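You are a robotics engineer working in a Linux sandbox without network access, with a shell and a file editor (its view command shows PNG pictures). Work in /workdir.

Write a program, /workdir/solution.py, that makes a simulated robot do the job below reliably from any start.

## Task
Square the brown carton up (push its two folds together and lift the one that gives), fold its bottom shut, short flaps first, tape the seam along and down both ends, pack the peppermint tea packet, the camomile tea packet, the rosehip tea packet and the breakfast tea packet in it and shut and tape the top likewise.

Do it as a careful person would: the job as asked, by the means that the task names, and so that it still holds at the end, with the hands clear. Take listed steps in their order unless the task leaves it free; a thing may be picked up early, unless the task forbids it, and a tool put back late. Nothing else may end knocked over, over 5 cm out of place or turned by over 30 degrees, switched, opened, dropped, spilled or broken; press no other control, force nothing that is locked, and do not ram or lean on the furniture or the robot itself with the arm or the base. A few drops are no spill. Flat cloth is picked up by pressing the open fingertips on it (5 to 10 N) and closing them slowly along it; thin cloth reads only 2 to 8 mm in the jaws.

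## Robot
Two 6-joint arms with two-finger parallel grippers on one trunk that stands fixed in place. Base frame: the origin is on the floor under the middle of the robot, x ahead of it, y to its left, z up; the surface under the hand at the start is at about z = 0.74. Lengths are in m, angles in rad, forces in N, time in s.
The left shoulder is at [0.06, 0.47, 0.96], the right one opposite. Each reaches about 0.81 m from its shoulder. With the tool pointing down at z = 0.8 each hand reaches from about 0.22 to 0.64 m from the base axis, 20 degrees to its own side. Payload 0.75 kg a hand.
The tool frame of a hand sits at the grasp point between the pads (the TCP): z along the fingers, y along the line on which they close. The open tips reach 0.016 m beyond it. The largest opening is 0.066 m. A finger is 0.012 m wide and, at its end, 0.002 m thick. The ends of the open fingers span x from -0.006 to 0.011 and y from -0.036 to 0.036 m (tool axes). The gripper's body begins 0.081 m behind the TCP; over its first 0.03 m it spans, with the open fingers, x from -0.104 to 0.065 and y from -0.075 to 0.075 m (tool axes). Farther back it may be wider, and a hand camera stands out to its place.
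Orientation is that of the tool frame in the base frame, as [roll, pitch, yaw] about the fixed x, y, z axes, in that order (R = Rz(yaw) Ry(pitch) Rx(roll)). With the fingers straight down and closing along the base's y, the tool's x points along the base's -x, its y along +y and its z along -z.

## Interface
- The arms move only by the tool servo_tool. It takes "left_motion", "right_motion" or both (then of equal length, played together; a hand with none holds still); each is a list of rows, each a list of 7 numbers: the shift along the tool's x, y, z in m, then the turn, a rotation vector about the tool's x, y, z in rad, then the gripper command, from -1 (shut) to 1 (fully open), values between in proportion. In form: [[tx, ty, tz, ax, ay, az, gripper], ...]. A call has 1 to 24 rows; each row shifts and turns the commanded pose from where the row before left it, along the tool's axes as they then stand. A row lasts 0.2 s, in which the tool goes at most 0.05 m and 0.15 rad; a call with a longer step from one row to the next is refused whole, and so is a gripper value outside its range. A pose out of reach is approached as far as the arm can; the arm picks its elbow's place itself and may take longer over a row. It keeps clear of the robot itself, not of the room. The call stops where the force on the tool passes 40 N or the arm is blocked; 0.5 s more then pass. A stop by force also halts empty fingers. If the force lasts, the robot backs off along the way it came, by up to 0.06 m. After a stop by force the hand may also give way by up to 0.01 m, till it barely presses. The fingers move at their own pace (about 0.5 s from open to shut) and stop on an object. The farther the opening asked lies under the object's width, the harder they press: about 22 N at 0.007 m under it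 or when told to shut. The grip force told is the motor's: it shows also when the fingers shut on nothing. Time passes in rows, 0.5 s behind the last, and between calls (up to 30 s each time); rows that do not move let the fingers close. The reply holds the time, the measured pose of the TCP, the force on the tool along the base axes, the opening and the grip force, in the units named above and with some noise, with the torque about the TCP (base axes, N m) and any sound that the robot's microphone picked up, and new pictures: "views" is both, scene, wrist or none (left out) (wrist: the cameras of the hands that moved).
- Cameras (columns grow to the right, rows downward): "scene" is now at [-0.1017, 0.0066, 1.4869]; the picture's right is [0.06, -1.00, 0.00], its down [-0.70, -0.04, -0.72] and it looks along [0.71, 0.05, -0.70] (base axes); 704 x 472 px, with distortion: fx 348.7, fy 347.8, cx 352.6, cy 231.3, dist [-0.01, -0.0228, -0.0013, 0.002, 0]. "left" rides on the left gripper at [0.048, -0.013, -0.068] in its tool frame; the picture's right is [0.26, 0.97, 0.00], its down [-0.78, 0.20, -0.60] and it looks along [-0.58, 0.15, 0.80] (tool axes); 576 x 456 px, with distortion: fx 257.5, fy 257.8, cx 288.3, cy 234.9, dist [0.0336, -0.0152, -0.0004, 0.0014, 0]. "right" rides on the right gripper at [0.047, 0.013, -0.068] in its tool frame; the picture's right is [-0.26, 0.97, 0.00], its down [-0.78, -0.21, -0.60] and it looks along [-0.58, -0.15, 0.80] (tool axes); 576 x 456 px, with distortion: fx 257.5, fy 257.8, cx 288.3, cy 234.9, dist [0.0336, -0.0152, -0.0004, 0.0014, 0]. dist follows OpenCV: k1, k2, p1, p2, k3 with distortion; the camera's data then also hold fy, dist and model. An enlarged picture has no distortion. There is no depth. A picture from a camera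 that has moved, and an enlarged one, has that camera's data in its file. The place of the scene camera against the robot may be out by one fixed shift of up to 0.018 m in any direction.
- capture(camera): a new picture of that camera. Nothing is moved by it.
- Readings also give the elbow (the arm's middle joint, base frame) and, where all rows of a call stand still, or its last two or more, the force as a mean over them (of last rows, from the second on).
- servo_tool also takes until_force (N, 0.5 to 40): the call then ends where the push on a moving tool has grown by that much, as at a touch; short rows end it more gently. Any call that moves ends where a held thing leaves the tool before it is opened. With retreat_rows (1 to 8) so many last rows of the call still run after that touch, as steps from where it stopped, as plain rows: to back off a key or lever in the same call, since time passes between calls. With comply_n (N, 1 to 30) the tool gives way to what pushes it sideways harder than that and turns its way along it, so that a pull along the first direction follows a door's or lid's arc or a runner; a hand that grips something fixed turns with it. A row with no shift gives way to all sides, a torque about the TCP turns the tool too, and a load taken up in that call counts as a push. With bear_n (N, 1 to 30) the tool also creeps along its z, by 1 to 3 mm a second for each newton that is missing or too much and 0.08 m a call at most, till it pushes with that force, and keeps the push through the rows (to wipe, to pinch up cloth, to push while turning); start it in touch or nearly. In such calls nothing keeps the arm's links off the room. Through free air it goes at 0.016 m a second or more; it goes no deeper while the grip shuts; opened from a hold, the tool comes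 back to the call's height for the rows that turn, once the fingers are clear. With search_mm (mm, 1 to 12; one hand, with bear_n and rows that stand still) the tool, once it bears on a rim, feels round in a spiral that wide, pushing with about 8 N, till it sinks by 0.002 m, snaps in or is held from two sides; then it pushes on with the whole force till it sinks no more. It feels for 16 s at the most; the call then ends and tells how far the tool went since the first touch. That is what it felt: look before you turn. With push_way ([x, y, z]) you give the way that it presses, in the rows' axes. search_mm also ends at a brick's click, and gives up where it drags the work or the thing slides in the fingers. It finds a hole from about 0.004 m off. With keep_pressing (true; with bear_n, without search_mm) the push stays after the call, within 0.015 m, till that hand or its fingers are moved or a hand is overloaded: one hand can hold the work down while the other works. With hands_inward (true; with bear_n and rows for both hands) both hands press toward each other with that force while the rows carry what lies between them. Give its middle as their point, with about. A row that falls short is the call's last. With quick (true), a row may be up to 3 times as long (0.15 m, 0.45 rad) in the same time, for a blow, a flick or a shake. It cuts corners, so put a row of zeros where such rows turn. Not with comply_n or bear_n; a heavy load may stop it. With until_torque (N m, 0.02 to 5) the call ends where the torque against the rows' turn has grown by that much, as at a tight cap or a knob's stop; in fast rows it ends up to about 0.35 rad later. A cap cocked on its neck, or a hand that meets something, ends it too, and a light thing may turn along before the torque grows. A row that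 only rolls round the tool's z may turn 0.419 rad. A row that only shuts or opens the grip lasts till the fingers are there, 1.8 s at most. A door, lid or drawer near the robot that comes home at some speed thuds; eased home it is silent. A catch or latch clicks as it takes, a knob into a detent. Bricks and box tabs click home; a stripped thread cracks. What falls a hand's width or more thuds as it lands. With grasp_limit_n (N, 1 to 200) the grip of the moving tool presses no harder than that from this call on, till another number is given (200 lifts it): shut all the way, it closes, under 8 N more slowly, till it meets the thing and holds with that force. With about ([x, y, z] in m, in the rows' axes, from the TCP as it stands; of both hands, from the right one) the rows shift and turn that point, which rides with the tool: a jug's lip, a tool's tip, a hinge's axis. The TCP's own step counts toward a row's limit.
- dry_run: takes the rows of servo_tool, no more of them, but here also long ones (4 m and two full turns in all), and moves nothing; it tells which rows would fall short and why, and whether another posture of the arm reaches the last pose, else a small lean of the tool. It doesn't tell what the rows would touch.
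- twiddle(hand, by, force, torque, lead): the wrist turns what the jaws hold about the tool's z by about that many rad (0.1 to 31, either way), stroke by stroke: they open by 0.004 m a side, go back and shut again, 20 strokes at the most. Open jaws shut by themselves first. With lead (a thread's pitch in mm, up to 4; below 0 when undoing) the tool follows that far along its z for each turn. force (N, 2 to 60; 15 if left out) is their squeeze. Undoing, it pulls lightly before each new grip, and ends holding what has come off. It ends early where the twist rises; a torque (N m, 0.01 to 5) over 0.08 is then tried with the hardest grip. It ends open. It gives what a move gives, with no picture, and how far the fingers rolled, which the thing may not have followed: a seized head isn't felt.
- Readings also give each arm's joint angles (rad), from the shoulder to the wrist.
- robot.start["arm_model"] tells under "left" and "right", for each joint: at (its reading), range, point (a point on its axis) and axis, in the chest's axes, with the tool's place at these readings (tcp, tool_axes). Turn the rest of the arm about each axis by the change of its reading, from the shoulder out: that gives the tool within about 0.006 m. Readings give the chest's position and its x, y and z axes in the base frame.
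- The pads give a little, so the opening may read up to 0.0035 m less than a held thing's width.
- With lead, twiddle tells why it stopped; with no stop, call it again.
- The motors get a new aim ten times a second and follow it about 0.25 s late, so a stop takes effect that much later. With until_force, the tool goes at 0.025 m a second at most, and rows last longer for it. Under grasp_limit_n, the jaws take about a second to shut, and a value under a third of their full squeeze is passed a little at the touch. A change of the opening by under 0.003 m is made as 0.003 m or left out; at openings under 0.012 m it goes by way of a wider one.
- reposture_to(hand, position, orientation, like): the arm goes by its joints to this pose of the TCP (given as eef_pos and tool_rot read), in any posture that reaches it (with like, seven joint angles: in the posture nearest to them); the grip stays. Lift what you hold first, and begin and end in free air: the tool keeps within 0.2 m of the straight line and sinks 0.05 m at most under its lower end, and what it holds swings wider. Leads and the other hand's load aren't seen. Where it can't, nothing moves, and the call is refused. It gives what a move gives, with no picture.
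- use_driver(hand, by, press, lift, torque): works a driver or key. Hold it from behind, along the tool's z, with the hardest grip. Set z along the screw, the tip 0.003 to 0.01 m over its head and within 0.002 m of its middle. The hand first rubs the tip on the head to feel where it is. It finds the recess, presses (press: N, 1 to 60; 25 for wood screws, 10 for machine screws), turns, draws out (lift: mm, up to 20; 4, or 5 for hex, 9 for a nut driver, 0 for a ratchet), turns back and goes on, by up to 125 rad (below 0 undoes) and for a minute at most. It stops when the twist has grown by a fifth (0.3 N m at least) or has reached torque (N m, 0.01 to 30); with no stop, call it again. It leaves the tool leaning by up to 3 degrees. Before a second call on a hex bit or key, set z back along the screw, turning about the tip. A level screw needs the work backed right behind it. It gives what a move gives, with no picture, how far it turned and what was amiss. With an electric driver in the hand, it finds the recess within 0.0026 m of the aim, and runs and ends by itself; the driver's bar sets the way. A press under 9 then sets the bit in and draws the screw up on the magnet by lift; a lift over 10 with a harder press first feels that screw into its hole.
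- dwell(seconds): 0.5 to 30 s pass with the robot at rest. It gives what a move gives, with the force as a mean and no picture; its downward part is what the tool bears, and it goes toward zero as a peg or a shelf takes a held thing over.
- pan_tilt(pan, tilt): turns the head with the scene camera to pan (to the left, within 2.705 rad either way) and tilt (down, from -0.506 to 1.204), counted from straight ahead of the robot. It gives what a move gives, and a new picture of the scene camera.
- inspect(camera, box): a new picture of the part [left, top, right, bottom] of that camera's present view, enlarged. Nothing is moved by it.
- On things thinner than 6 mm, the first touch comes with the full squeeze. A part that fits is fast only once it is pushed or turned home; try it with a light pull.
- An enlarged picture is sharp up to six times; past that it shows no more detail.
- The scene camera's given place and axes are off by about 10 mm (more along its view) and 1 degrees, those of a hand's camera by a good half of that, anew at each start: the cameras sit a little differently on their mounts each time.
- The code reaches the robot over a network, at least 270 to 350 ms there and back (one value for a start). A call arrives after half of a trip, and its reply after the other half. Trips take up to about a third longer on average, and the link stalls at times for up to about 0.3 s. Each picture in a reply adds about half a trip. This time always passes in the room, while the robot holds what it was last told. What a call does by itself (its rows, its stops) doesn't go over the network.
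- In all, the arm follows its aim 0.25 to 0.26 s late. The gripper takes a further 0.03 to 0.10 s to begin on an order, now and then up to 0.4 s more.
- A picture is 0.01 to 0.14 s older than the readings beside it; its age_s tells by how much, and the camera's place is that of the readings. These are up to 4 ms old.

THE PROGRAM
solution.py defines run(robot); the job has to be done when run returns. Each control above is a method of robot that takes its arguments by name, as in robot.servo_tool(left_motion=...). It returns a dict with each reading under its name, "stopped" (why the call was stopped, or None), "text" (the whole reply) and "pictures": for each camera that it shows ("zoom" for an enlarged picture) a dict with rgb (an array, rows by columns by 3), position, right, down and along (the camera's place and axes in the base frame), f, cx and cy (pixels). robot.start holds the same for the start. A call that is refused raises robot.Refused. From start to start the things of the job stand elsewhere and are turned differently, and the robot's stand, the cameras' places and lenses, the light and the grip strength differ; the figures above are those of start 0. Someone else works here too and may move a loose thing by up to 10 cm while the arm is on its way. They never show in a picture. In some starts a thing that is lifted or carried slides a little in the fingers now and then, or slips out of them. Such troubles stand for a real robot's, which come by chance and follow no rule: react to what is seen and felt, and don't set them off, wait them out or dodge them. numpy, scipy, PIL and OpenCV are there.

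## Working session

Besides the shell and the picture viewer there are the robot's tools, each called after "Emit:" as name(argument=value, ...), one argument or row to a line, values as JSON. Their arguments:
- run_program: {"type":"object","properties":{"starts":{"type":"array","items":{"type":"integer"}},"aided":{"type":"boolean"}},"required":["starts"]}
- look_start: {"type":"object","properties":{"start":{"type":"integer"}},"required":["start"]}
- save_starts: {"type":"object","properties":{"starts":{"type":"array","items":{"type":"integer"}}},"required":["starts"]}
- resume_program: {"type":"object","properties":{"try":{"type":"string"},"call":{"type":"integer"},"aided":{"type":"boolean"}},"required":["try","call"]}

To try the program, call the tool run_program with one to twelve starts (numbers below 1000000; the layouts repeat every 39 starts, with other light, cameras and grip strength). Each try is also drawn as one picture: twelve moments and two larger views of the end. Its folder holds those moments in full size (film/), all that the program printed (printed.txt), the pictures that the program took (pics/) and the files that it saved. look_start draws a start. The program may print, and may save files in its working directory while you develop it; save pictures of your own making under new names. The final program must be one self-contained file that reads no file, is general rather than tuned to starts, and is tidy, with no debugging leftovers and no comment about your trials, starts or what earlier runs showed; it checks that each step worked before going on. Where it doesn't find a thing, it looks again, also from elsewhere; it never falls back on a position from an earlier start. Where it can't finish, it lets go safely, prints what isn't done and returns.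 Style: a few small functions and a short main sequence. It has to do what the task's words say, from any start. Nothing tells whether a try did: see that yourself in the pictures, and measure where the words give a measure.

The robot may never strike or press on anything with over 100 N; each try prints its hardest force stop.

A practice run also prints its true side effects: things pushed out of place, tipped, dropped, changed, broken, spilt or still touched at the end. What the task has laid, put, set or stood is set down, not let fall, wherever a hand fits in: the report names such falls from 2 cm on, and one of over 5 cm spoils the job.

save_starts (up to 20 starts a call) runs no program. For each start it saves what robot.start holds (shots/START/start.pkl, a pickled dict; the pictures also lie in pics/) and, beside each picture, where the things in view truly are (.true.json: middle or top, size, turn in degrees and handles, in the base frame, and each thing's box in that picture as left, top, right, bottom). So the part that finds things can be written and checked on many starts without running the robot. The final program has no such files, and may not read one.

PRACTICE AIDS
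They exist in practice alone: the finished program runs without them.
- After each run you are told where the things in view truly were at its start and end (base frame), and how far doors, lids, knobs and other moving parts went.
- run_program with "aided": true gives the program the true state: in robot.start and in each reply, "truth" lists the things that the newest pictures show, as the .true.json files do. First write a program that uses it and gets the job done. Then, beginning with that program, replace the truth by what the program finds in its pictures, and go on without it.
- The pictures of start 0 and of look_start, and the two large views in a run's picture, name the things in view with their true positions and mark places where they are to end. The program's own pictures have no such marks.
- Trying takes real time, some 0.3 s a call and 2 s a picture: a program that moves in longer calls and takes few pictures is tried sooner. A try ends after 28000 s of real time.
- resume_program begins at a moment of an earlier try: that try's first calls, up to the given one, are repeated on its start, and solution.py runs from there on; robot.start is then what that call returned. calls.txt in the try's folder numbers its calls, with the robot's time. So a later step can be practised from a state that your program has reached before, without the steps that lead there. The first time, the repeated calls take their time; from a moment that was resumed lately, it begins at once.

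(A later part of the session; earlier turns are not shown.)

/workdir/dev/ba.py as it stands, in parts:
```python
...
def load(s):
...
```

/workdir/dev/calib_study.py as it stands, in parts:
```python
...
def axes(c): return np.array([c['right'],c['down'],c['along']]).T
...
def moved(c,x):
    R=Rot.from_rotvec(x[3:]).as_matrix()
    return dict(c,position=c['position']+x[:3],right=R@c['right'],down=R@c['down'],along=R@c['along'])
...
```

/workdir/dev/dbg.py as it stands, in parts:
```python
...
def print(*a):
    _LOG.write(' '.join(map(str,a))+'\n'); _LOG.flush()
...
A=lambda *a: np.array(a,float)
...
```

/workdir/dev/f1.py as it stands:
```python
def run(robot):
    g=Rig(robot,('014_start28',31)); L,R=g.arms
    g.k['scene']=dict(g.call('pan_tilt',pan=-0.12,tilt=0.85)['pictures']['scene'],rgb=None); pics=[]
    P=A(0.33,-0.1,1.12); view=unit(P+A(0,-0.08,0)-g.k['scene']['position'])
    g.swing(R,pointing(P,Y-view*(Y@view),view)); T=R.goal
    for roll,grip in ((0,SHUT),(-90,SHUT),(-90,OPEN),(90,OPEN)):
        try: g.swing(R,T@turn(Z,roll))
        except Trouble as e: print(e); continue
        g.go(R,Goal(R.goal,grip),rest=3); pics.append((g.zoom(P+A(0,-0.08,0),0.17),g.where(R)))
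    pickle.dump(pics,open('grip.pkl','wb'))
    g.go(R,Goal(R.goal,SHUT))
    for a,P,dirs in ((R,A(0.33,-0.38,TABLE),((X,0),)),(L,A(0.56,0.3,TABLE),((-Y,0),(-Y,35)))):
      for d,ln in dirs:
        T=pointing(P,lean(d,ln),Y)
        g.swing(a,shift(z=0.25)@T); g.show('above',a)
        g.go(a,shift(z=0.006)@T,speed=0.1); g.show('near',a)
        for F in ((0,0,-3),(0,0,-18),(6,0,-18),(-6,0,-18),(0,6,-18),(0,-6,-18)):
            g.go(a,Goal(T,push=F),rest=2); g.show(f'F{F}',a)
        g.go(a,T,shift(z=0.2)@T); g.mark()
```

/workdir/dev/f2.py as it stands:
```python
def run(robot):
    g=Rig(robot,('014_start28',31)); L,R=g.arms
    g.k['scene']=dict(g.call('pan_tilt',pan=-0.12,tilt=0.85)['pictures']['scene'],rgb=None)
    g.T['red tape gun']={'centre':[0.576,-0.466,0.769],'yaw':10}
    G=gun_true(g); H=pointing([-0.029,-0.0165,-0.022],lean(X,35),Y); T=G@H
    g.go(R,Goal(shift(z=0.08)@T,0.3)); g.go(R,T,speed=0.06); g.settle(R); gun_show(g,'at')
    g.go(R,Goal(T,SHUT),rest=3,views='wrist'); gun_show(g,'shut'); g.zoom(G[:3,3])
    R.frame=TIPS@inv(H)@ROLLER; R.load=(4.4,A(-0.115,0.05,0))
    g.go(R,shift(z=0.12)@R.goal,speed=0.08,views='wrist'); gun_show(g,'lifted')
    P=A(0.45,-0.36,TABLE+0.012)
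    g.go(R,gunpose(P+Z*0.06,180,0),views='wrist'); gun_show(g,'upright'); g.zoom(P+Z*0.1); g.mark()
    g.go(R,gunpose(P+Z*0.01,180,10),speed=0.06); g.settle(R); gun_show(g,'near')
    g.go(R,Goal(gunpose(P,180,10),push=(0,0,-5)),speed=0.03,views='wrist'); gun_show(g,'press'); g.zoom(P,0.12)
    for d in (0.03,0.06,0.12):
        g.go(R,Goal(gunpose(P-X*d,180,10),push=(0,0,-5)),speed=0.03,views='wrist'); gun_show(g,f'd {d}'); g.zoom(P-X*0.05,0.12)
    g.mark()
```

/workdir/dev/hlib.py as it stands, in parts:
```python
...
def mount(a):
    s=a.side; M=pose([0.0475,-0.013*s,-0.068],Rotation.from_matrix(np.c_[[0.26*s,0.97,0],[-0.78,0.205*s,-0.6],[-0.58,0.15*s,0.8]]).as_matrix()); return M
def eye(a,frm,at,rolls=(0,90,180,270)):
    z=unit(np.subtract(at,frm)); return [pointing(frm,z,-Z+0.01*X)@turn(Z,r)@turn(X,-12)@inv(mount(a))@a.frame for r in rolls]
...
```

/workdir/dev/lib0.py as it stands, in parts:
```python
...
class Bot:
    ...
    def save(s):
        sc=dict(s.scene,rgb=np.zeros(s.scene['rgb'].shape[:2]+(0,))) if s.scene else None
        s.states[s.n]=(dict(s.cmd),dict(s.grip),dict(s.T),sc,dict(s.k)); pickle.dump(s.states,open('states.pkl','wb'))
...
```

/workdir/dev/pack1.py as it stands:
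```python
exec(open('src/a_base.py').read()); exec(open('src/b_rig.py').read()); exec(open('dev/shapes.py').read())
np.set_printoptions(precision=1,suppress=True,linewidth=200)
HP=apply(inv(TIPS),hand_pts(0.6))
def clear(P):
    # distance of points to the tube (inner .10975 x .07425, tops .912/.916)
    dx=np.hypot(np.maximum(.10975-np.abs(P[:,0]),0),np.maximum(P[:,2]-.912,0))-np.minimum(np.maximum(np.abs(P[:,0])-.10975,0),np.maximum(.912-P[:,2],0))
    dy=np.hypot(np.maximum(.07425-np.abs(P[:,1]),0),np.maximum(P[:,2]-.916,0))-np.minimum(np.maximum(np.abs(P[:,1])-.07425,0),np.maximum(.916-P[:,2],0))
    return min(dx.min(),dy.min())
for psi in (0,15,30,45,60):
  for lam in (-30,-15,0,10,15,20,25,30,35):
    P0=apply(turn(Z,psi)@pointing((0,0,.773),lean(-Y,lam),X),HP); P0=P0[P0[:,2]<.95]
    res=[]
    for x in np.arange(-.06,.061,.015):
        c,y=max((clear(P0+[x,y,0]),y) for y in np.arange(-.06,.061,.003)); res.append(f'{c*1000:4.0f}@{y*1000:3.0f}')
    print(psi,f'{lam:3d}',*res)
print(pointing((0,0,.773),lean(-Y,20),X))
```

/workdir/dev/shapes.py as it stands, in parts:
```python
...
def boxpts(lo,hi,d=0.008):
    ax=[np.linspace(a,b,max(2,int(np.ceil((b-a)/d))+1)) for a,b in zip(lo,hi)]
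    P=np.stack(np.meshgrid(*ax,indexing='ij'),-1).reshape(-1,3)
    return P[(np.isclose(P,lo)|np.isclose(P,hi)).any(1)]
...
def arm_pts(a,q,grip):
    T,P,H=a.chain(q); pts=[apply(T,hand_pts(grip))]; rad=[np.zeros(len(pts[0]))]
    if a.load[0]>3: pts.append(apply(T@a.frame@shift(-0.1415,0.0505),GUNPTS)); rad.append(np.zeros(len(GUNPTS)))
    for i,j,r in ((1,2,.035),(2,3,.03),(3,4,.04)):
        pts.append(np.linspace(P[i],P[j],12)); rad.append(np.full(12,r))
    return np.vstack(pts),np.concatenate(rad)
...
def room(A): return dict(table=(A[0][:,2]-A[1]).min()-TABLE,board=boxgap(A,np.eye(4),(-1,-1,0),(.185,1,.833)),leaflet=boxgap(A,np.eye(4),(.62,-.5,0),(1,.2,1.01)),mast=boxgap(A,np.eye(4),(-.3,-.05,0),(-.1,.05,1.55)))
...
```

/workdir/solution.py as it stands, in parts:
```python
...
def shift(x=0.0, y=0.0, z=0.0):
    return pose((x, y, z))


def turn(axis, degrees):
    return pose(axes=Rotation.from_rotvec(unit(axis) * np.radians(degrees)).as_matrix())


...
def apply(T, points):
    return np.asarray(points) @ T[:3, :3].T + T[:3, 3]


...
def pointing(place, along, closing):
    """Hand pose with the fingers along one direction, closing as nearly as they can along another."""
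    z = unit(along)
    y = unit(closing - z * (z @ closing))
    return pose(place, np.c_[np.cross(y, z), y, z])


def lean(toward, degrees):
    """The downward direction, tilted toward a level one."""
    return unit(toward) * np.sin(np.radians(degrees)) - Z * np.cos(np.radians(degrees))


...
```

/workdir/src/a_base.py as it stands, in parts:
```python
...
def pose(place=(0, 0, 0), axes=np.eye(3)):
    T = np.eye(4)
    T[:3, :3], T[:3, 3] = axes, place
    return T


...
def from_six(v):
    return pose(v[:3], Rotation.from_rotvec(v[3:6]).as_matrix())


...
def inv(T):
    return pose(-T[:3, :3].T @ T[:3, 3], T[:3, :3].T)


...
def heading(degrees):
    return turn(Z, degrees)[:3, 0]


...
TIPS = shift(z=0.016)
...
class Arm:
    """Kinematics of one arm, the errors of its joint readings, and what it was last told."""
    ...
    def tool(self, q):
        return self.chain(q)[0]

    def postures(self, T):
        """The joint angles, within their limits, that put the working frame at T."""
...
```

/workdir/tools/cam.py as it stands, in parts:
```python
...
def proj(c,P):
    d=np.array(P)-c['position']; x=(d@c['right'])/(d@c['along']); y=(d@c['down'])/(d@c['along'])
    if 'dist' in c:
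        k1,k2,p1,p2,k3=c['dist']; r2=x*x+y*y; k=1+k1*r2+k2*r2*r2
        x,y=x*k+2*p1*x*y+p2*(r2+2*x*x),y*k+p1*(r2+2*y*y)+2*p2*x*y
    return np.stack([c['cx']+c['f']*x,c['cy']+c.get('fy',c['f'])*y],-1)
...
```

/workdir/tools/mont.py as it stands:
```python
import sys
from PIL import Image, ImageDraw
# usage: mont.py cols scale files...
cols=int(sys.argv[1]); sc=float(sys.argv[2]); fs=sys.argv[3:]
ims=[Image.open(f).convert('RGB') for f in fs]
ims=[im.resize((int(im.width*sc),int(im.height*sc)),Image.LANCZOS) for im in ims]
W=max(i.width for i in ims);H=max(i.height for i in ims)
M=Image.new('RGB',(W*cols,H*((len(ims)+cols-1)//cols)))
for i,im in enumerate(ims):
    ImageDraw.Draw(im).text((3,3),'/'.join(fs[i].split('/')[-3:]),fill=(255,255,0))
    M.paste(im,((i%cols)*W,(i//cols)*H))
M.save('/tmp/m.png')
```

```bash
cd /workdir && cat runs/013_start28/pics/005_zoom.json; cat runs/013_start28/pics/004_scene.json; python3 tools/mont.py 2 1 runs/013_start28/pics/004_scene.png runs/013_start16/pics/004_scene.png runs/013_start5/pics/004_scene.png runs/047_start28/pics/170_right.png
```

```text
{"position": [-0.1075, -0.0118, 1.4793], "right": [-0.1184, -0.993, 0.0], "down": [-0.7446, 0.0888, -0.6616], "along": [0.657, -0.0784, -0.7498], "f": 1047.8, "cx": 797.2, "cy": 10.8, "age_s": 0.021}{"position": [-0.1075, -0.0118, 1.4793], "right": [-0.1184, -0.993, 0.0], "down": [-0.7446, 0.0888, -0.6616], "along": [0.657, -0.0784, -0.7498], "f": 388.7, "cx": 352.6, "cy": 231.3, "fy": 387.7, "dist": [-0.01, -0.0228, -0.0013, 0.002, 0], "model": "radial", "age_s": 0.036}
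```

View /tmp/m.png

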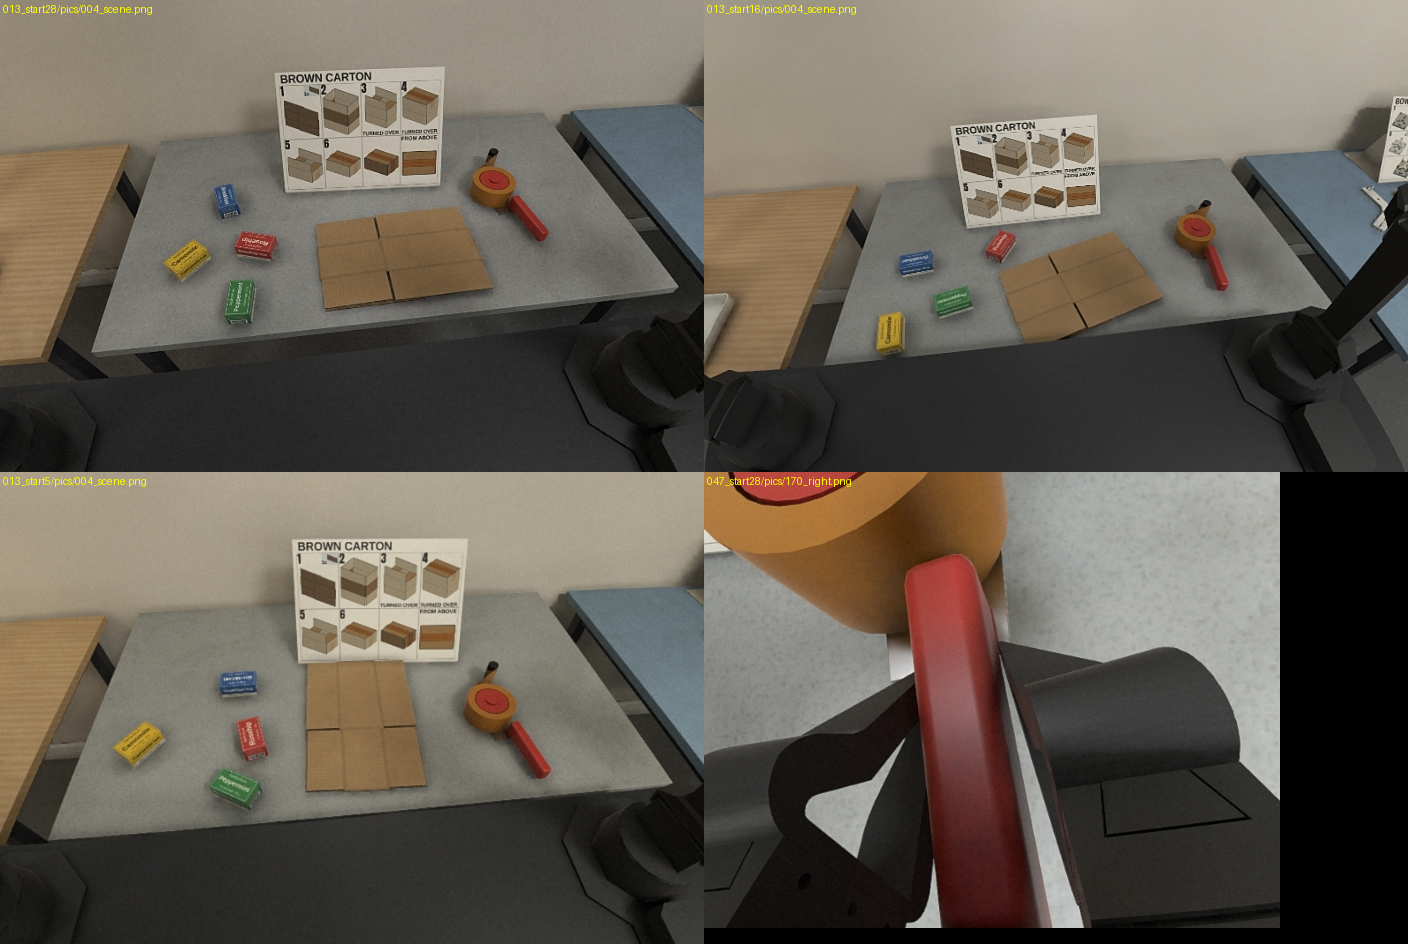

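```bash
cd /workdir && python3 - <<'E'
import sys; sys.path.insert(0,'dev'); sys.path.insert(0,'tools')
from calib_study import *
c=moved(load('runs/013_start28/pics/004_scene.png'),np.r_[np.array([16.87,1.27,-11.08])/1000,np.radians([.65,.61,1.39])])
K=np.array([[c['f'],0,c['cx']],[0,c['fy'],c['cy']],[0,0,1]])
def hit(u,v,z):
    x,y=cv2.undistortPoints(np.array([[[u,v]]],float),K,c['dist']).ravel(); d=axes(c)@[x,y,1]; return c['position']+d*(z-c['position'][2])/d[2]
g=c['rgb'].mean(2)
for u in (120,250,400,550):
    col=g[315:400,u-5:u+6].mean(1); print(u,[(315+i,int(d)) for i,d in enumerate(np.diff(col)) if abs(d)>2.5])
print('leaflet',hit(286,192,.74),hit(440,186,.74),hit(275,72,1.005),hit(445,67,1.005))
print('table',hit(93,352,.74),hit(676,287,.74),hit(162,142,.74),hit(545,113,.74))
print('board',hit(120,375,.833),hit(550,328,.833))
E
grep -l "0.83" dev/e*.py dev/f*.py
```

```text
120 [(338, 2), (340, -2), (347, 3), (348, -22), (349, -27), (353, -2), (354, -18), (355, -5), (365, 2), (375, -3), (376, -8)]
250 [(317, -3), (318, 5), (319, 7), (320, -5), (323, 10), (325, 2), (326, 2), (329, 3), (332, 2), (334, 5), (335, -30), (336, -9), (340, -13), (341, -12), (362, -7)]
400 [(317, 3), (318, -16), (319, -27), (320, -2), (322, 2), (323, -4), (324, -25), (325, -5), (326, 3), (345, 5)]
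550 [(327, -10)]
leaflet [0.6942 0.1045 0.74  ] [ 0.6735 -0.3159  0.74  ] [0.8419 0.0976 1.005 ] [ 0.8182 -0.3209  1.005 ]
table [0.2711 0.4821 0.74  ] [ 0.298  -0.7567  0.74  ] [0.9647 0.4978 0.74  ] [ 0.9883 -0.7498  0.74  ]
board [0.1795 0.3595 0.833 ] [ 0.1929 -0.3818  0.833 ]
```

```bash
cd /workdir; ls -l --time-style=full-iso solution.py runs/047_start28/log.txt runs/013_start*/log.txt dev/f2.py dev/f1.py | cut -c30-; cat > dev/pack2.py <<'E'
exec(open('dev/pack1.py').read().split('for psi')[0])
PK=boxpts((-.072,-.024,-.012),(.012,.024,.026))*[-1,1,1]
for lam in (12,16,20,24):
  for z in (.788,.792,.796):
    res=[]
    for x in (0,.025,.033,.04):
        best=max((min(clear(P:=apply(shift(x,y,z+dz)@turn(Y,-r)@pointing((0,0,0),lean(-Y,lam),X),np.vstack([HP,PK]))) for dz in (0,.01,.02,.04)),y,r) for y in np.arange(-.05,0,.003) for r in (0,4,8,12))
        res.append(f'{best[0]*1000:4.0f}@{best[1]*1000:3.0f} r{best[2]:2d}')
    P=apply(pointing((0,0,z),lean(-Y,lam),X),PK)
    print(lam,z,*res,'low',(P[:,2].min()*1000).round(),'fall',((P[:,2].max()+P[:,2].min())*500-766).round())
E
python3 dev/pack2.py
```

```text
5 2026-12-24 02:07:32.815604585 +0000 dev/f1.py
9 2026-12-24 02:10:40.681496133 +0000 dev/f2.py
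0 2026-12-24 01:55:54.889535913 +0000 runs/013_start16/log.txt
2 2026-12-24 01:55:53.261535986 +0000 runs/013_start28/log.txt
6 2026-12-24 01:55:56.981535819 +0000 runs/013_start5/log.txt
2 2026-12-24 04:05:38.878035750 +0000 runs/047_start28/log.txt
2 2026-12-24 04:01:14.963368005 +0000 solution.py
12 0.788    0@-11 r 0    0@-11 r 0    0@-11 r 0   -2@ -8 r 4 low 748.0 fall 9.0
12 0.792    4@-14 r 0    4@-14 r 0    2@-11 r 4    1@-11 r 4 low 752.0 fall 13.0
12 0.796    8@-17 r 0    8@-17 r 0    6@-17 r 4    3@-14 r 8 low 756.0 fall 17.0
16 0.788    5@-20 r 0    5@-20 r 0    3@-20 r 4    0@-17 r 4 low 743.0 fall 7.0
16 0.792    9@-26 r 0    9@-26 r 0    7@-23 r 4    4@-20 r 8 low 747.0 fall 11.0
16 0.796   13@-29 r 0   11@-26 r 4    8@-23 r 8    6@-23 r 8 low 751.0 fall 15.0
20 0.788    9@-29 r 0    9@-29 r 0    7@-29 r 4    5@-26 r 8 low 739.0 fall 5.0
20 0.792   13@-35 r 0   11@-32 r 4    9@-29 r 8    6@-26 r 8 low 743.0 fall 9.0
20 0.796   16@-38 r 0   15@-35 r 4   13@-32 r 8    9@-29 r12 low 747.0 fall 13.0
24 0.788   13@-38 r 0   11@-35 r 4    8@-32 r 8    6@-32 r 8 low 735.0 fall 3.0
24 0.792   14@-38 r 4   14@-38 r 4   12@-38 r 8    9@-35 r12 low 739.0 fall 7.0
24 0.796   14@-38 r 8   14@-38 r 8   13@-38 r12   11@-35 r12 low 743.0 fall 11.0
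```

```bash
cd /workdir && python3 - <<'E'
import pickle,glob
for f in sorted(glob.glob('runs/0*/st*.pkl'),key=lambda f:(f[:9],int(f.split('st')[-1][:-4]))):
    if f[5:8] in('014','018','030','032','033','039','046','047'):
        t=pickle.load(open(f,'rb'))['T'].get('rosehip tea packet'); print(f[5:],t and (t['centre'],t['yaw']),end='; ')
E
sed -n '/^def run/,$p' runs/009*/solution.py; sed -n '/^def run/,$p' runs/010*/solution.py;  sed -n '/^def run/,$p' runs/011*/solution.py; cut -c1-220 runs/009*/log.txt | tail -22
```

```text
def run(robot):
    b=Bot(robot,('008_start28',10))
    o=A(0.444,-0.094,0.74); u=-Y; v=X
    pl=b.cmd['left'][0]; pr=b.cmd['right'][0]
    b.move(right=(pr+Z*0.025,),step=0.005,hold=1); brief(b,'lift','left','right')
    for d in (0.005,0.01,0.02,0.025,0.03,0.035):
        b.move(left=(pl+u*d-X*d*0.9-Z*d*0.2,),right=(pr+Z*0.025-u*d-X*d*0.4,),step=0.005,hold=4); brief(b,f'd {d}','left','right')
    b.zoom(o+u*0.075,0.3)
    b.zoom(b.pose('left')[0],0.04,'left')
    b.zoom(b.pose('right')[0],0.04,'right')
def run(robot):
    b=Bot(robot,('009_start28',13))
    o=A(0.447,-0.095,0.74); u=-Y; v=X
    RL=b.cmd['left'][1]; RR=b.cmd['right'][1]
    pl=b.pose('left')[0]; pr=b.pose('right')[0]
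    e=lambda a:0.15*(u*np.cos(np.radians(a))+Z*np.sin(np.radians(a)))
    arc=lambda a:pr-e(11)+e(a)*(1-max(0,a-30)/60*0.15)-u*0.004
    last=11
    for a in (25,45,60,75,90,100,90,75,60):
        b.move(left=(pl+u*0.003,),right=[(arc(x),) for x in np.linspace(last,a,2+abs(a-last)//4)[1:]],hold=1); last=a; brief(b,f'arc {a}','left','right')
        if a in(100,): b.zoom(o+u*0.075+Z*0.05,0.3)
    b.move(left=(pl+A(0,0.06,0.1),),right=(arc(60)+A(0,-0.04,0.05),))
    b.call('dwell',seconds=5); b.carton()
    b.zoom(o+u*0.075+Z*0.05,0.3)
def run(robot):
    b=Bot(robot,('010_start28',17))
    o=A(0.458,-0.087,0.74); u=-Y; v=X
    pl=b.pose('left')[0]; pr=b.pose('right')[0]
    e=lambda a:0.15*(u*np.cos(np.radians(a))+Z*np.sin(np.radians(a)))
    arc=lambda a:pr-e(73.6)+e(a)-Z*0.012+X*0.006
    b.move(right=(arc(82),)); brief(b,'82','left','right')
    b.move(left=(pl+A(-0.03,0.1,0.2),)); brief(b,'left off','right')
    b.move(left=(pl+A(-0.1,0.15,0.25),))
    last=82
    for a in (100,120,140,120,100,90):
        b.move(right=[(arc(x),) for x in np.linspace(last,a,2+abs(a-last)//4)[1:]],hold=1); last=a; brief(b,f'arc {a}','right')
    b.move(right=(arc(90)+A(0,0,0.04),),step=0.008); brief(b,'off','right')
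    b.call('dwell',seconds=5); brief(b,'5s')
    b.call('dwell',seconds=10); b.carton()
    b.zoom(o+u*0.075+Z*0.05,0.3)
[11] lift wall 2.0 [0.446, -0.094, 0.749] -89.0 4 | l tip=[447.4  19.1 750.1] F=[-6.2, 9.5, 5.3] | r tip=[ 443.6 -346.4  783.5] F=[3.8, -6.2, -4.0]
[12] d 0.005 wall 3.8 [0.446, -0.094, 0.747] -90.0 3 | l tip=[448.4  18.7 750.2] F=[-3.1, 10.4, 6.8] | r tip=[ 442.1 -346.5  783.5] F=[3.3, -8.4, 0.2]
[13] d 0.01 wall 11.0 [0.447, -0.095, 0.742] -90.0 0 | l tip=[449.5  18.2 750.1] F=[-3.0, 14.0, 9.7] | r tip=[ 441.6 -345.6  783.4] F=[3.5, -11.7, 0.3]
[14] d 0.02 wall 10.8 [0.448, -0.096, 0.742] -90.0 0 | l tip=[451.   17.1 749.7] F=[-6.9, 22.5, 14.4] | r tip=[ 442.2 -346.7  782.8] F=[3.2, -17.6, 0.0]
[15] d 0.025 wall 11.2 [0.449, -0.096, 0.742] -90.0 0 | l tip=[452.2  16.7 749.7] F=[-7.6, 25.4, 16.6] | r tip=[ 442.7 -347.4  783.8] F=[3.0, -20.1, 0.3]
[16] d 0.03 wall 11.3 [0.45, -0.097, 0.742] -90.0 0 | l tip=[453.9  16.  749.6] F=[-8.0, 28.5, 18.5] | r tip=[ 442.5 -348.4  783.8] F=[3.1, -22.5, 0.3]
[17] d 0.035 wall 11.2 [0.451, -0.098, 0.742] -90.0 0 | l tip=[455.   15.6 749.5] F=[-8.2, 31.3, 20.3] | r tip=[ 443.2 -349.   783.7] F=[0.5, -25.5, 0.6]Traceback (most recent call last):
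  File "<stdin>", line 2, in <module>
  File "<stdin>", line 2, in <lambda>
ValueError: invalid literal for int() with base 10: 'ates'
```

```bash
cd /workdir && python3 - <<'E'
import pickle,glob
for f in sorted(glob.glob('runs/0*/st[0-9]*.pkl')):
    if f[5:8] in('018','032','033','039','046','047'):
        t=pickle.load(open(f,'rb'))['T'].get('rosehip tea packet'); print(f[5:8],f[19:-4],t and (t['centre'][:2],t['yaw']),end='; ')
E
sed -n '/^def run/,$p' runs/008*/solution.py; cut -c1-170 runs/008*/log.txt | tail -6; cut -c1-170 runs/010*/log.txt | head -7; cut -c1-140 runs/011*/log.txt | head -12;  python3 tools/mont.py 3 0.7 runs/009*/pics/*zoom.png | tail -3
```

```text
018 44 ([0.5, 0.158], 79.0); 018 48 ([0.5, 0.158], 79.0); 032 66 ([0.5, 0.158], 79.0); 032 71 ([0.5, 0.158], 79.0); 032 79 ([0.5, 0.158], 79.0); 033 75 ([0.5, 0.158], 79.0); 033 80 ([0.5, 0.158], 79.0); 033 89 ([0.5, 0.158], 79.0); 039 105 ([0.5, 0.158], 79.0); 039 107 ([0.5, 0.158], 79.0); 039 114 ([0.5, 0.158], 79.0); 039 98 ([0.5, 0.158], 79.0); 046 108 ([0.5, 0.158], 79.0); 046 119 ([0.5, 0.158], 79.0); 047 129 ([0.5, 0.158], 79.0); 047 143 ([0.5, 0.158], 79.0); def run(robot):
    b=Bot(robot)
    c=b.T['brown carton']; o=A(*c['centre'][:2],0.74); u=rot(Z,c['yaw'])@X; v=np.cross(Z,u)
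    zl=lean(u,40); zr=lean(-u,40)
    RL=frame(zl,Y); RR=frame(zr,Y)
    b.move(left=(tip(o-u*0.135+Z*0.06,RL),RL,-1),right=(tip(o+u*0.28+Z*0.06,RR),RR,-1))
    b.call('pan_tilt',pan=-0.2,tilt=0.85)
    for h,R,d in (('left',RL,-0.13),('right',RR,0.275)):
        b.move(**{h:(tip(o+u*d+Z*0.015,R),R)},step=0.02,hold=1)
        b.move(**{h:(tip(o+u*d-Z*0.025,R),R)},step=0.003,until_force=4); brief(b,'touch',h)
    b.call('capture',camera='right'); print(b.T.get('red tape gun'))
    pl=b.cmd['left'][0]; pr=b.cmd['right'][0]
    b.k['pl']=pl; b.k['pr']=pr
    for dz in (0.012,0.009,0.006):
        b.move(left=(pl,),right=[(pr,),(pr+Z*dz,)],hold=1); brief(b,f'dz {dz}','left','right')
        for d in (0.02,0.03,0.04,0.05,0.06):
            b.move(left=(pl+u*d,),right=(pr+Z*dz-u*d,),step=0.005,hold=2,views='wrist' if d==0.03 else 'none'); brief(b,f'd {d}','left','right')
        b.zoom(o+u*0.075,0.3)
        if wall(b)>5: break
[22] dz 0.006 wall 2.0 [0.464, -0.092, 0.742] -93.0 0 | l tip=[439.   36.2 747.9] F=[5.9, -4.3, -0.6] | r tip=[ 436.9 -361.8  756.5] F=[-1.1, -0.3, -1.6]
[23] d 0.02 wall 2.0 [0.464, -0.092, 0.742] -92.0 0 | l tip=[441.2  23.2 751.1] F=[-5.3, 5.6, 2.8] | r tip=[ 437.5 -344.2  756.7] F=[2.5, -0.6, -2.4]
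[24] d 0.03 wall 2.0 [0.468, -0.095, 0.742] -92.0 0 | l tip=[446.3  19.5 750.3] F=[-6.4, 9.8, 5.0] | r tip=[ 441.5 -344.9  755.6] F=[2.6, -6.4, -2.3]
[25] d 0.04 wall 2.0 [0.474, -0.097, 0.742] -93.0 0 | l tip=[454.1  17.8 750.2] F=[-8.5, 17.8, 9.3] | r tip=[ 443.5 -346.7  754.6] F=[-0.4, -12.2, 0.8]
[26] d 0.05 wall 2.0 [0.481, -0.099, 0.742] -94.0 0 | l tip=[462.9  16.9 750.3] F=[-9.3, 21.7, 12.2] | r tip=[ 446.8 -348.3  754.1] F=[-0.8, -17.3, 3.7]
[27] d 0.06 wall 2.0 [0.49, -0.101, 0.742] -95.0 0 | l tip=[473.7  15.7 750.3] F=[-10.6, 27.1, 14.9] | r tip=[ 450.3 -349.6  754.1] F=[-3.9, -22.5, 6.3]
[14] arc 25 wall 7.4 [0.449, -0.092, 0.752] -90.0 5 | l tip=[452.3  20.2 750.4] F=[-5.3, 7.3, 3.0] | r tip=[ 441.2 -341.9  808.4] F=[-2.1, -5.7, -3.7]
[15] arc 45 wall 39.6 [0.452, -0.09, 0.742] -90.0 0 | l tip=[456.1  24.3 750. ] F=[-4.2, 8.4, 3.8] | r tip=[ 442.  -310.5  849.9] F=[-1.3, -4.5, -2.0]
[16] arc 60 wall 54.1 [0.456, -0.088, 0.742] -90.0 0 | l tip=[458.5  26.6 749.3] F=[-4.4, 9.3, 3.5] | r tip=[ 446.6 -282.9  875.7] F=[-6.0, -10.4, 6.8]
[17] arc 75 wall 73.6 [0.458, -0.087, 0.742] -89.0 0 | l tip=[459.7  27.9 748.3] F=[-4.1, 8.5, 3.7] | r tip=[ 448.4 -238.6  898.2] F=[-6.5, -7.6, 16.3]
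[18] arc 90 wall 87.2 [0.461, -0.086, 0.742] -90.0 0 | l tip=[464.4  32.  748.4] F=[-2.3, 10.7, 0.6] | r tip=[ 448.4 -203.9  904. ] F=[-12.1, -11.7, 20.6]
[19] arc 100 wall 93.3 [0.469, -0.086, 0.742] -93.0 0 | l tip=[477.2  44.3 748.2] F=[-1.2, 14.9, 1.3] | r tip=[ 455.9 -186.4  904. ] F=[-11.0, -13.9, 23.9]
[21] arc 90 wall 88.6 [0.466, -0.084, 0.742] -91.0 0 | l tip=[470.2  36.5 748.4] F=[-1.6, 8.0, 1.1] | r tip=[ 455.3 -197.4  904.1] F=[1.5, -4.6, 16.8]
[18] 82 wall 81.0 [0.462, -0.087, 0.742] -87.0 0 | l tip=[459.8  28.1 748.2] F=[-3.1, 7.0, 1.9] | r tip=[ 456.2 -220.7  902.3] F=[-8.9, -5.6
[19] left off wall 81.3 [0.462, -0.087, 0.742] -87.0 0 | r tip=[ 457.7 -219.7  902.5] F=[-6.6, -4.8, 11.9]
[21] arc 100 wall 100.5 [0.462, -0.086, 0.742] -87.0 0 | r tip=[ 456.7 -170.8  901.6] F=[-5.1, -2.3, 9.3]
[22] arc 120 wall 122.1 [0.462, -0.086, 0.742] -87.0 0 | r tip=[ 454.  -119.1  881.5] F=[-3.8, -0.9, 6.3]
[23] arc 140 wall 135.0 [0.463, -0.085, 0.742] -88.0 0 | r tip=[469.4 -90.6 860.5] F=[-5.8, -8.5, 15.0]
[24] arc 120 wall 129.5 [0.464, -0.1, 0.742] -88.0 0 | r tip=[ 452.3 -116.4  870.6] F=[5.8, 4.9, -0.6]
[25] arc 100 wall 108.7 [0.464, -0.1, 0.742] -88.0 0 | r tip=[ 455.3 -163.   896.2] F=[5.2, 4.6, 5.2]
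[26] arc 90 wall 98.0 [0.464, -0.1, 0.742] -88.0 0 | r tip=[ 457.4 -189.5  902.7] F=[5.0, 4.2, 8.7]
[27] off wall 83.7 [0.463, -0.1, 0.742] -88.0 0 | r tip=[ 450.5 -200.   920.5] F=[0.3, -0.3, -3.0]
[28] 5s wall 82.6 [0.463, -0.1, 0.742] -88.0 0
[29]  carton [0.463, -0.1, 0.742] -88.0 0 {'bbf': 0.0, 'btf': 0.0, 'bw': 97.4, 'fbf': 0.9, 'ftf': 0.2, 'lbf': 0.0, 'ltf': 0.0, 'lw': 82.6, '
```

View /tmp/m.png

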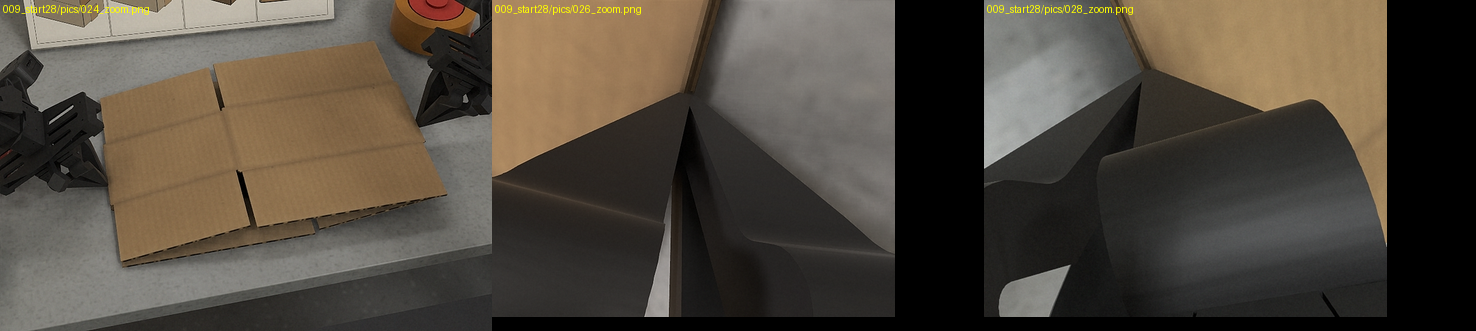

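```bash
cd /workdir
cat > dev/design.py <<'E'
exec(open('src/a_base.py').read()); exec(open('src/b_rig.py').read()); exec(open('dev/shapes.py').read()); A=lambda *a: np.array(a,float); exec(open('dev/hlib.py').read())
np.set_printoptions(precision=2,suppress=True,linewidth=200)
rng=np.random.default_rng(0)
arms=[Arm('left',1),Arm('right',-1)]
SC=pose([-0.1075,-0.0118,1.4793],np.c_[[-0.1184,-0.993,0.0],[-0.7446,0.0888,-0.6616],[0.657,-0.0784,-0.7498]])
sig=np.r_[[.012]*3,[.02]*3,np.tile(np.r_[.03,.01,.01,.06,.06,.06,[.005]*3,[.01]*3],2)]
def hit(T,rays,z): d=rays@T[:3,:3].T; return T[:3,3]+d*((z-T[2,3])/d[:,2])[:,None]
def jac(f): f0=f(np.zeros(30)); return np.array([(f(np.eye(30)[i]*1e-5)-f0)/1e-5 for i in range(30)]).T
G=np.array([[x,y,.74] for x in np.arange(.31,.66,.04) for y in np.r_[np.arange(.04,.34,.04),np.arange(-.72,-.36,.06)]])
def info(k,q):
    a=arms[k]; C=a.tool(q)@mount(a); v=apply(inv(C),G); ok=(v[:,2]<.45)&(abs(v[:,0])<v[:,2]*1.0)&(v[:,1]>-.85*v[:,2])&(v[:,1]<.1*v[:,2])
    if ok.sum()<14: return None
    rs=apply(inv(SC),G[ok]); v=v[ok]
    J=jac(lambda x:(hit(SC@from_six(x[:6]),rs,.74)-hit(a.tool(q+x[6+12*k:12+12*k])@mount(a)@from_six(x[12+12*k:18+12*k]),v,.74))[:,:2].ravel())
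    Jq=J[:,6+12*k:12+12*k]; Cn=np.eye(len(J))*.0006**2+Jq@Jq.T*.0008**2
    return J.T@np.linalg.solve(Cn,J)
def safe(q):
    P=[arm_pts(a,q,1) for a in arms]
    for p,r in P:
        if (p[:,2]-r).min()<.85 or room((p,r))['board']<.05 or ((p[:,0]+r>.50+.55*(p[:,2]-.74))&(p[:,2]-r<1.05)).any(): return False
    return (P[0][0][:,1]-P[0][1]).min()>.05 and (P[0][0][:,1]).max()<.6
task=[]
for _ in range(400):
    k=rng.integers(2); a=arms[k]; p=A(rng.uniform(.3,.55),rng.uniform(-.15,.2) if k==0 else rng.uniform(-.45,0),rng.uniform(.74,.95))
    for q in a.postures(pointing(p,lean(heading(rng.uniform(-70,70)-90*a.side),rng.uniform(0,70)),rng.normal(size=3))):
        ray=apply(inv(SC),p[None]); task.append(jac(lambda x:(a.tool(q+x[6+12*k:12+12*k])@TIPS)[:3,3]-hit(SC@from_six(x[:6]),ray,p[2])[0]))
W=sum(J.T@J for J in task)/len(task)
cand=[]
while len(cand)<500:
    q=np.round(rng.uniform([-.2,-.6,.6,-2,.35,-2.6],[1.1,.9,2.5,2,1.9,2.6]),1)
    if not safe(q): continue
    I=[info(k,q) for k in (0,1)]
    if all(i is not None for i in I): cand.append((q,sum(I)))
err=lambda H:np.sqrt(np.trace(np.linalg.solve(H,W)))*1000
H0=np.diag(sig**-2.)
cost=lambda S:np.mean([err(H0+sum(cand[i][1] for i in S if i!=j)) for j in S])
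for n in (6,8):
    S=list(range(n))
    for it in range(2):
        for m in range(n): S[m]=min(range(len(cand)),key=lambda c:cost(S[:m]+[c]+S[m+1:]) if c not in S[:m]+S[m+1:] else 99)
    print(n,err(H0+sum(cand[i][1] for i in S)),cost(S))
import itertools
Q=[cand[i][0] for i in S]; home=A(-1.1,-.4,1.9,0,1.6,0)
Q.append(home); ok=lambda q:(lambda p,r:(p[:,2]-r).min()>.84 and room((p,r))['board']>.03 and not((p[:,0]+r>.52+.55*(p[:,2]-.74))&(p[:,2]-r<1.04)).any() and (p[:,1]-r).min()>.04)(*arm_pts(arms[0],q,1))
D=np.array([[abs(a-b).max()+(0 if all(ok(v) for v in np.linspace(a,b,12)) else 20) for a in Q] for b in Q])
o=min(itertools.permutations(range(n)),key=lambda o:D[n,o[0]]+D[o[-1],n]+sum(D[a,b] for a,b in zip(o,o[1:])))
print([D[a,b].round(1) for a,b in zip((n,)+o,o+(n,))])
for i in o+(n,): print(Q[i].tolist(),(arms[0].tool(Q[i])@TIPS)[:3,3])
E
time python3 dev/design.py
```

```text
6 0.5835635390167768 0.6893754017401127
8 0.4755610975515361 0.528738835729335
[np.float64(1.7), np.float64(2.0), np.float64(1.3), np.float64(1.2), np.float64(1.7), np.float64(1.3), np.float64(1.2), np.float64(1.2), np.float64(2.0)]
[-0.1, 0.4, 2.3, 1.6, 1.6, -1.7] [0.38 0.29 0.95]
[0.8, 0.5, 1.0, -0.4, 1.6, -2.2] [0.47 0.17 1.02]
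[-0.1, -0.1, 2.3, 0.2, 0.6, -1.0] [0.41 0.48 0.89]
[1.1, -0.1, 2.4, -0.8, 0.6, -0.9] [0.29 0.22 0.88]
[0.8, 0.1, 2.1, 0.6, 0.4, 0.8] [0.34 0.11 0.9 ]
[0.1, 0.7, 1.4, 1.3, 1.7, 1.9] [0.48 0.22 0.96]
[0.1, -0.5, 2.1, 0.4, 1.1, 2.3] [0.35 0.37 1.06]
[0.9, 0.3, 2.0, -0.8, 1.2, 1.5] [0.38 0.3  0.87]
[-1.1, -0.4, 1.9, 0.0, 1.6, 0.0] [0.17 0.69 1.07]
real	0m46.101s
user	0m46.004s
sys	0m0.144s
```

```bash
cd /workdir && cat > /tmp/col.py <<'E'
import sys; sys.path.insert(0,'tools')
from cam import *
canvas=np.zeros((700,900,3),np.uint8); out=[]
for s in range(39):
    c=load(f'shots/{s}/pics/000_scene.png'); T={t['name']:t for t in json.load(open(f'shots/{s}/pics/000_scene.true.json'))['things']}
    P=np.stack(np.broadcast_arrays(np.arange(.26,.62,.003)[:,None],np.arange(-.7,.3,.003)[None,:],0.74),-1)
    uv=proj(c,P).astype(np.float32); im=cv2.remap(cv2.blur(c['rgb'],(2,2)),uv[...,0],uv[...,1],cv2.INTER_LINEAR).reshape(-1,3).astype(float)
    k=(im.min(1)>70)&(im.min(1)>.72*im.max(1)); t=np.median(im[k],0)
    n=im/t; hsv=cv2.cvtColor(n[None].astype(np.float32),cv2.COLOR_RGB2HSV)[0]
    b=(hsv[:,0]>20)&(hsv[:,0]<45)&(hsv[:,1]>.2)&(hsv[:,1]<.62)&(hsv[:,2]>.6)
    out.append(f'{s}: f{c["f"]:.0f} t{t.astype(int)} h{np.median(hsv[b,0]):.0f} s{np.percentile(hsv[b,1],[10,90]).round(2)} v{np.median(hsv[b,2]):.2f} ts{np.percentile(hsv[k,1],95):.2f}')
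    m=hsv[:,2]>.45
    canvas[(699-hsv[m,1]*699).astype(int),((hsv[m,0]+40)%360*2.49).astype(int)]=np.clip(n[m]*150,0,255)
for h in range(0,360,20): cv2.putText(canvas,str(h),(int((h+40)%360*2.49),12),0,.35,(255,255,255)); canvas[::6,int((h+40)%360*2.49)]=255
for s in range(1,10): canvas[699-s*70,::6]=255
print(' | '.join(out)); Image.fromarray(canvas).save('/tmp/m.png')
E
python3 /tmp/col.py
```

```text
0: f349 t[124 121 110] h31 s[0.38 0.43] v1.02 ts0.09 | 1: f398 t[145 133 119] h32 s[0.39 0.43] v1.04 ts0.05 | 2: f338 t[132 129 123] h31 s[0.37 0.43] v1.08 ts0.10 | 3: f387 t[161 157 147] h33 s[0.38 0.42] v1.07 ts0.10 | 4: f360 t[160 159 146] h32 s[0.38 0.42] v1.06 ts0.10 | 5: f389 t[137 135 125] h32 s[0.39 0.44] v1.02 ts0.05 | 6: f347 t[135 124 109] h32 s[0.39 0.44] v0.99 ts0.03 | 7: f356 t[182 166 149] h32 s[0.39 0.43] v1.01 ts0.07 | 8: f348 t[174 171 161] h33 s[0.37 0.42] v1.10 ts0.11 | 9: f389 t[173 167 152] h34 s[0.38 0.42] v1.03 ts0.08 | 10: f341 t[131 122 111] h32 s[0.36 0.44] v1.03 ts0.04 | 11: f336 t[163 152 141] h34 s[0.38 0.43] v1.01 ts0.06 | 12: f330 t[172 173 160] h32 s[0.36 0.41] v1.10 ts0.09 | 13: f391 t[143 143 137] h33 s[0.39 0.43] v1.00 ts0.09 | 14: f362 t[122 117 107] h32 s[0.38 0.43] v1.07 ts0.06 | 15: f342 t[124 118 106] h31 s[0.36 0.43] v1.04 ts0.08 | 16: f331 t[126 125 119] h31 s[0.39 0.42] v1.02 ts0.07 | 17: f346 t[140 131 116] h32 s[0.37 0.43] v1.09 ts0.09 | 18: f332 t[163 162 152] h33 s[0.36 0.41] v1.09 ts0.12 | 19: f374 t[159 157 151] h33 s[0.38 0.42] v1.01 ts0.10 | 20: f354 t[116 115 108] h31 s[0.38 0.43] v1.04 ts0.05 | 21: f373 t[129 129 122] h31 s[0.38 0.44] v1.01 ts0.08 | 22: f383 t[167 153 134] h34 s[0.35 0.43] v1.00 ts0.06 | 23: f368 t[158 146 123] h32 s[0.38 0.43] v1.01 ts0.03 | 24: f379 t[152 153 144] h33 s[0.37 0.43] v1.03 ts0.12 | 25: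 f379 t[147 139 121] h31 s[0.39 0.44] v1.01 ts0.05 | 26: f333 t[155 146 133] h33 s[0.37 0.43] v1.05 ts0.07 | 27: f367 t[149 146 128] h33 s[0.37 0.43] v1.01 ts0.08 | 28: f389 t[122 121 115] h31 s[0.39 0.44] v1.02 ts0.05 | 29: f398 t[135 132 121] h32 s[0.39 0.43] v1.05 ts0.05 | 30: f362 t[144 134 123] h31 s[0.38 0.43] v1.04 ts0.05 | 31: f332 t[165 162 148] h32 s[0.39 0.43] v1.01 ts0.06 | 32: f355 t[139 131 120] h31 s[0.39 0.43] v1.05 ts0.04 | 33: f332 t[175 178 172] h32 s[0.37 0.41] v1.07 ts0.13 | 34: f353 t[137 131 118] h31 s[0.4  0.43] v1.02 ts0.05 | 35: f337 t[131 137 135] h32 s[0.38 0.43] v1.06 ts0.14 | 36: f353 t[123 118 106] h31 s[0.38 0.43] v1.13 ts0.05 | 37: f331 t[137 133 125] h32 s[0.39 0.43] v1.05 ts0.11 | 38: f348 t[166 157 140] h34 s[0.39 0.43] v1.05 ts0.07
```

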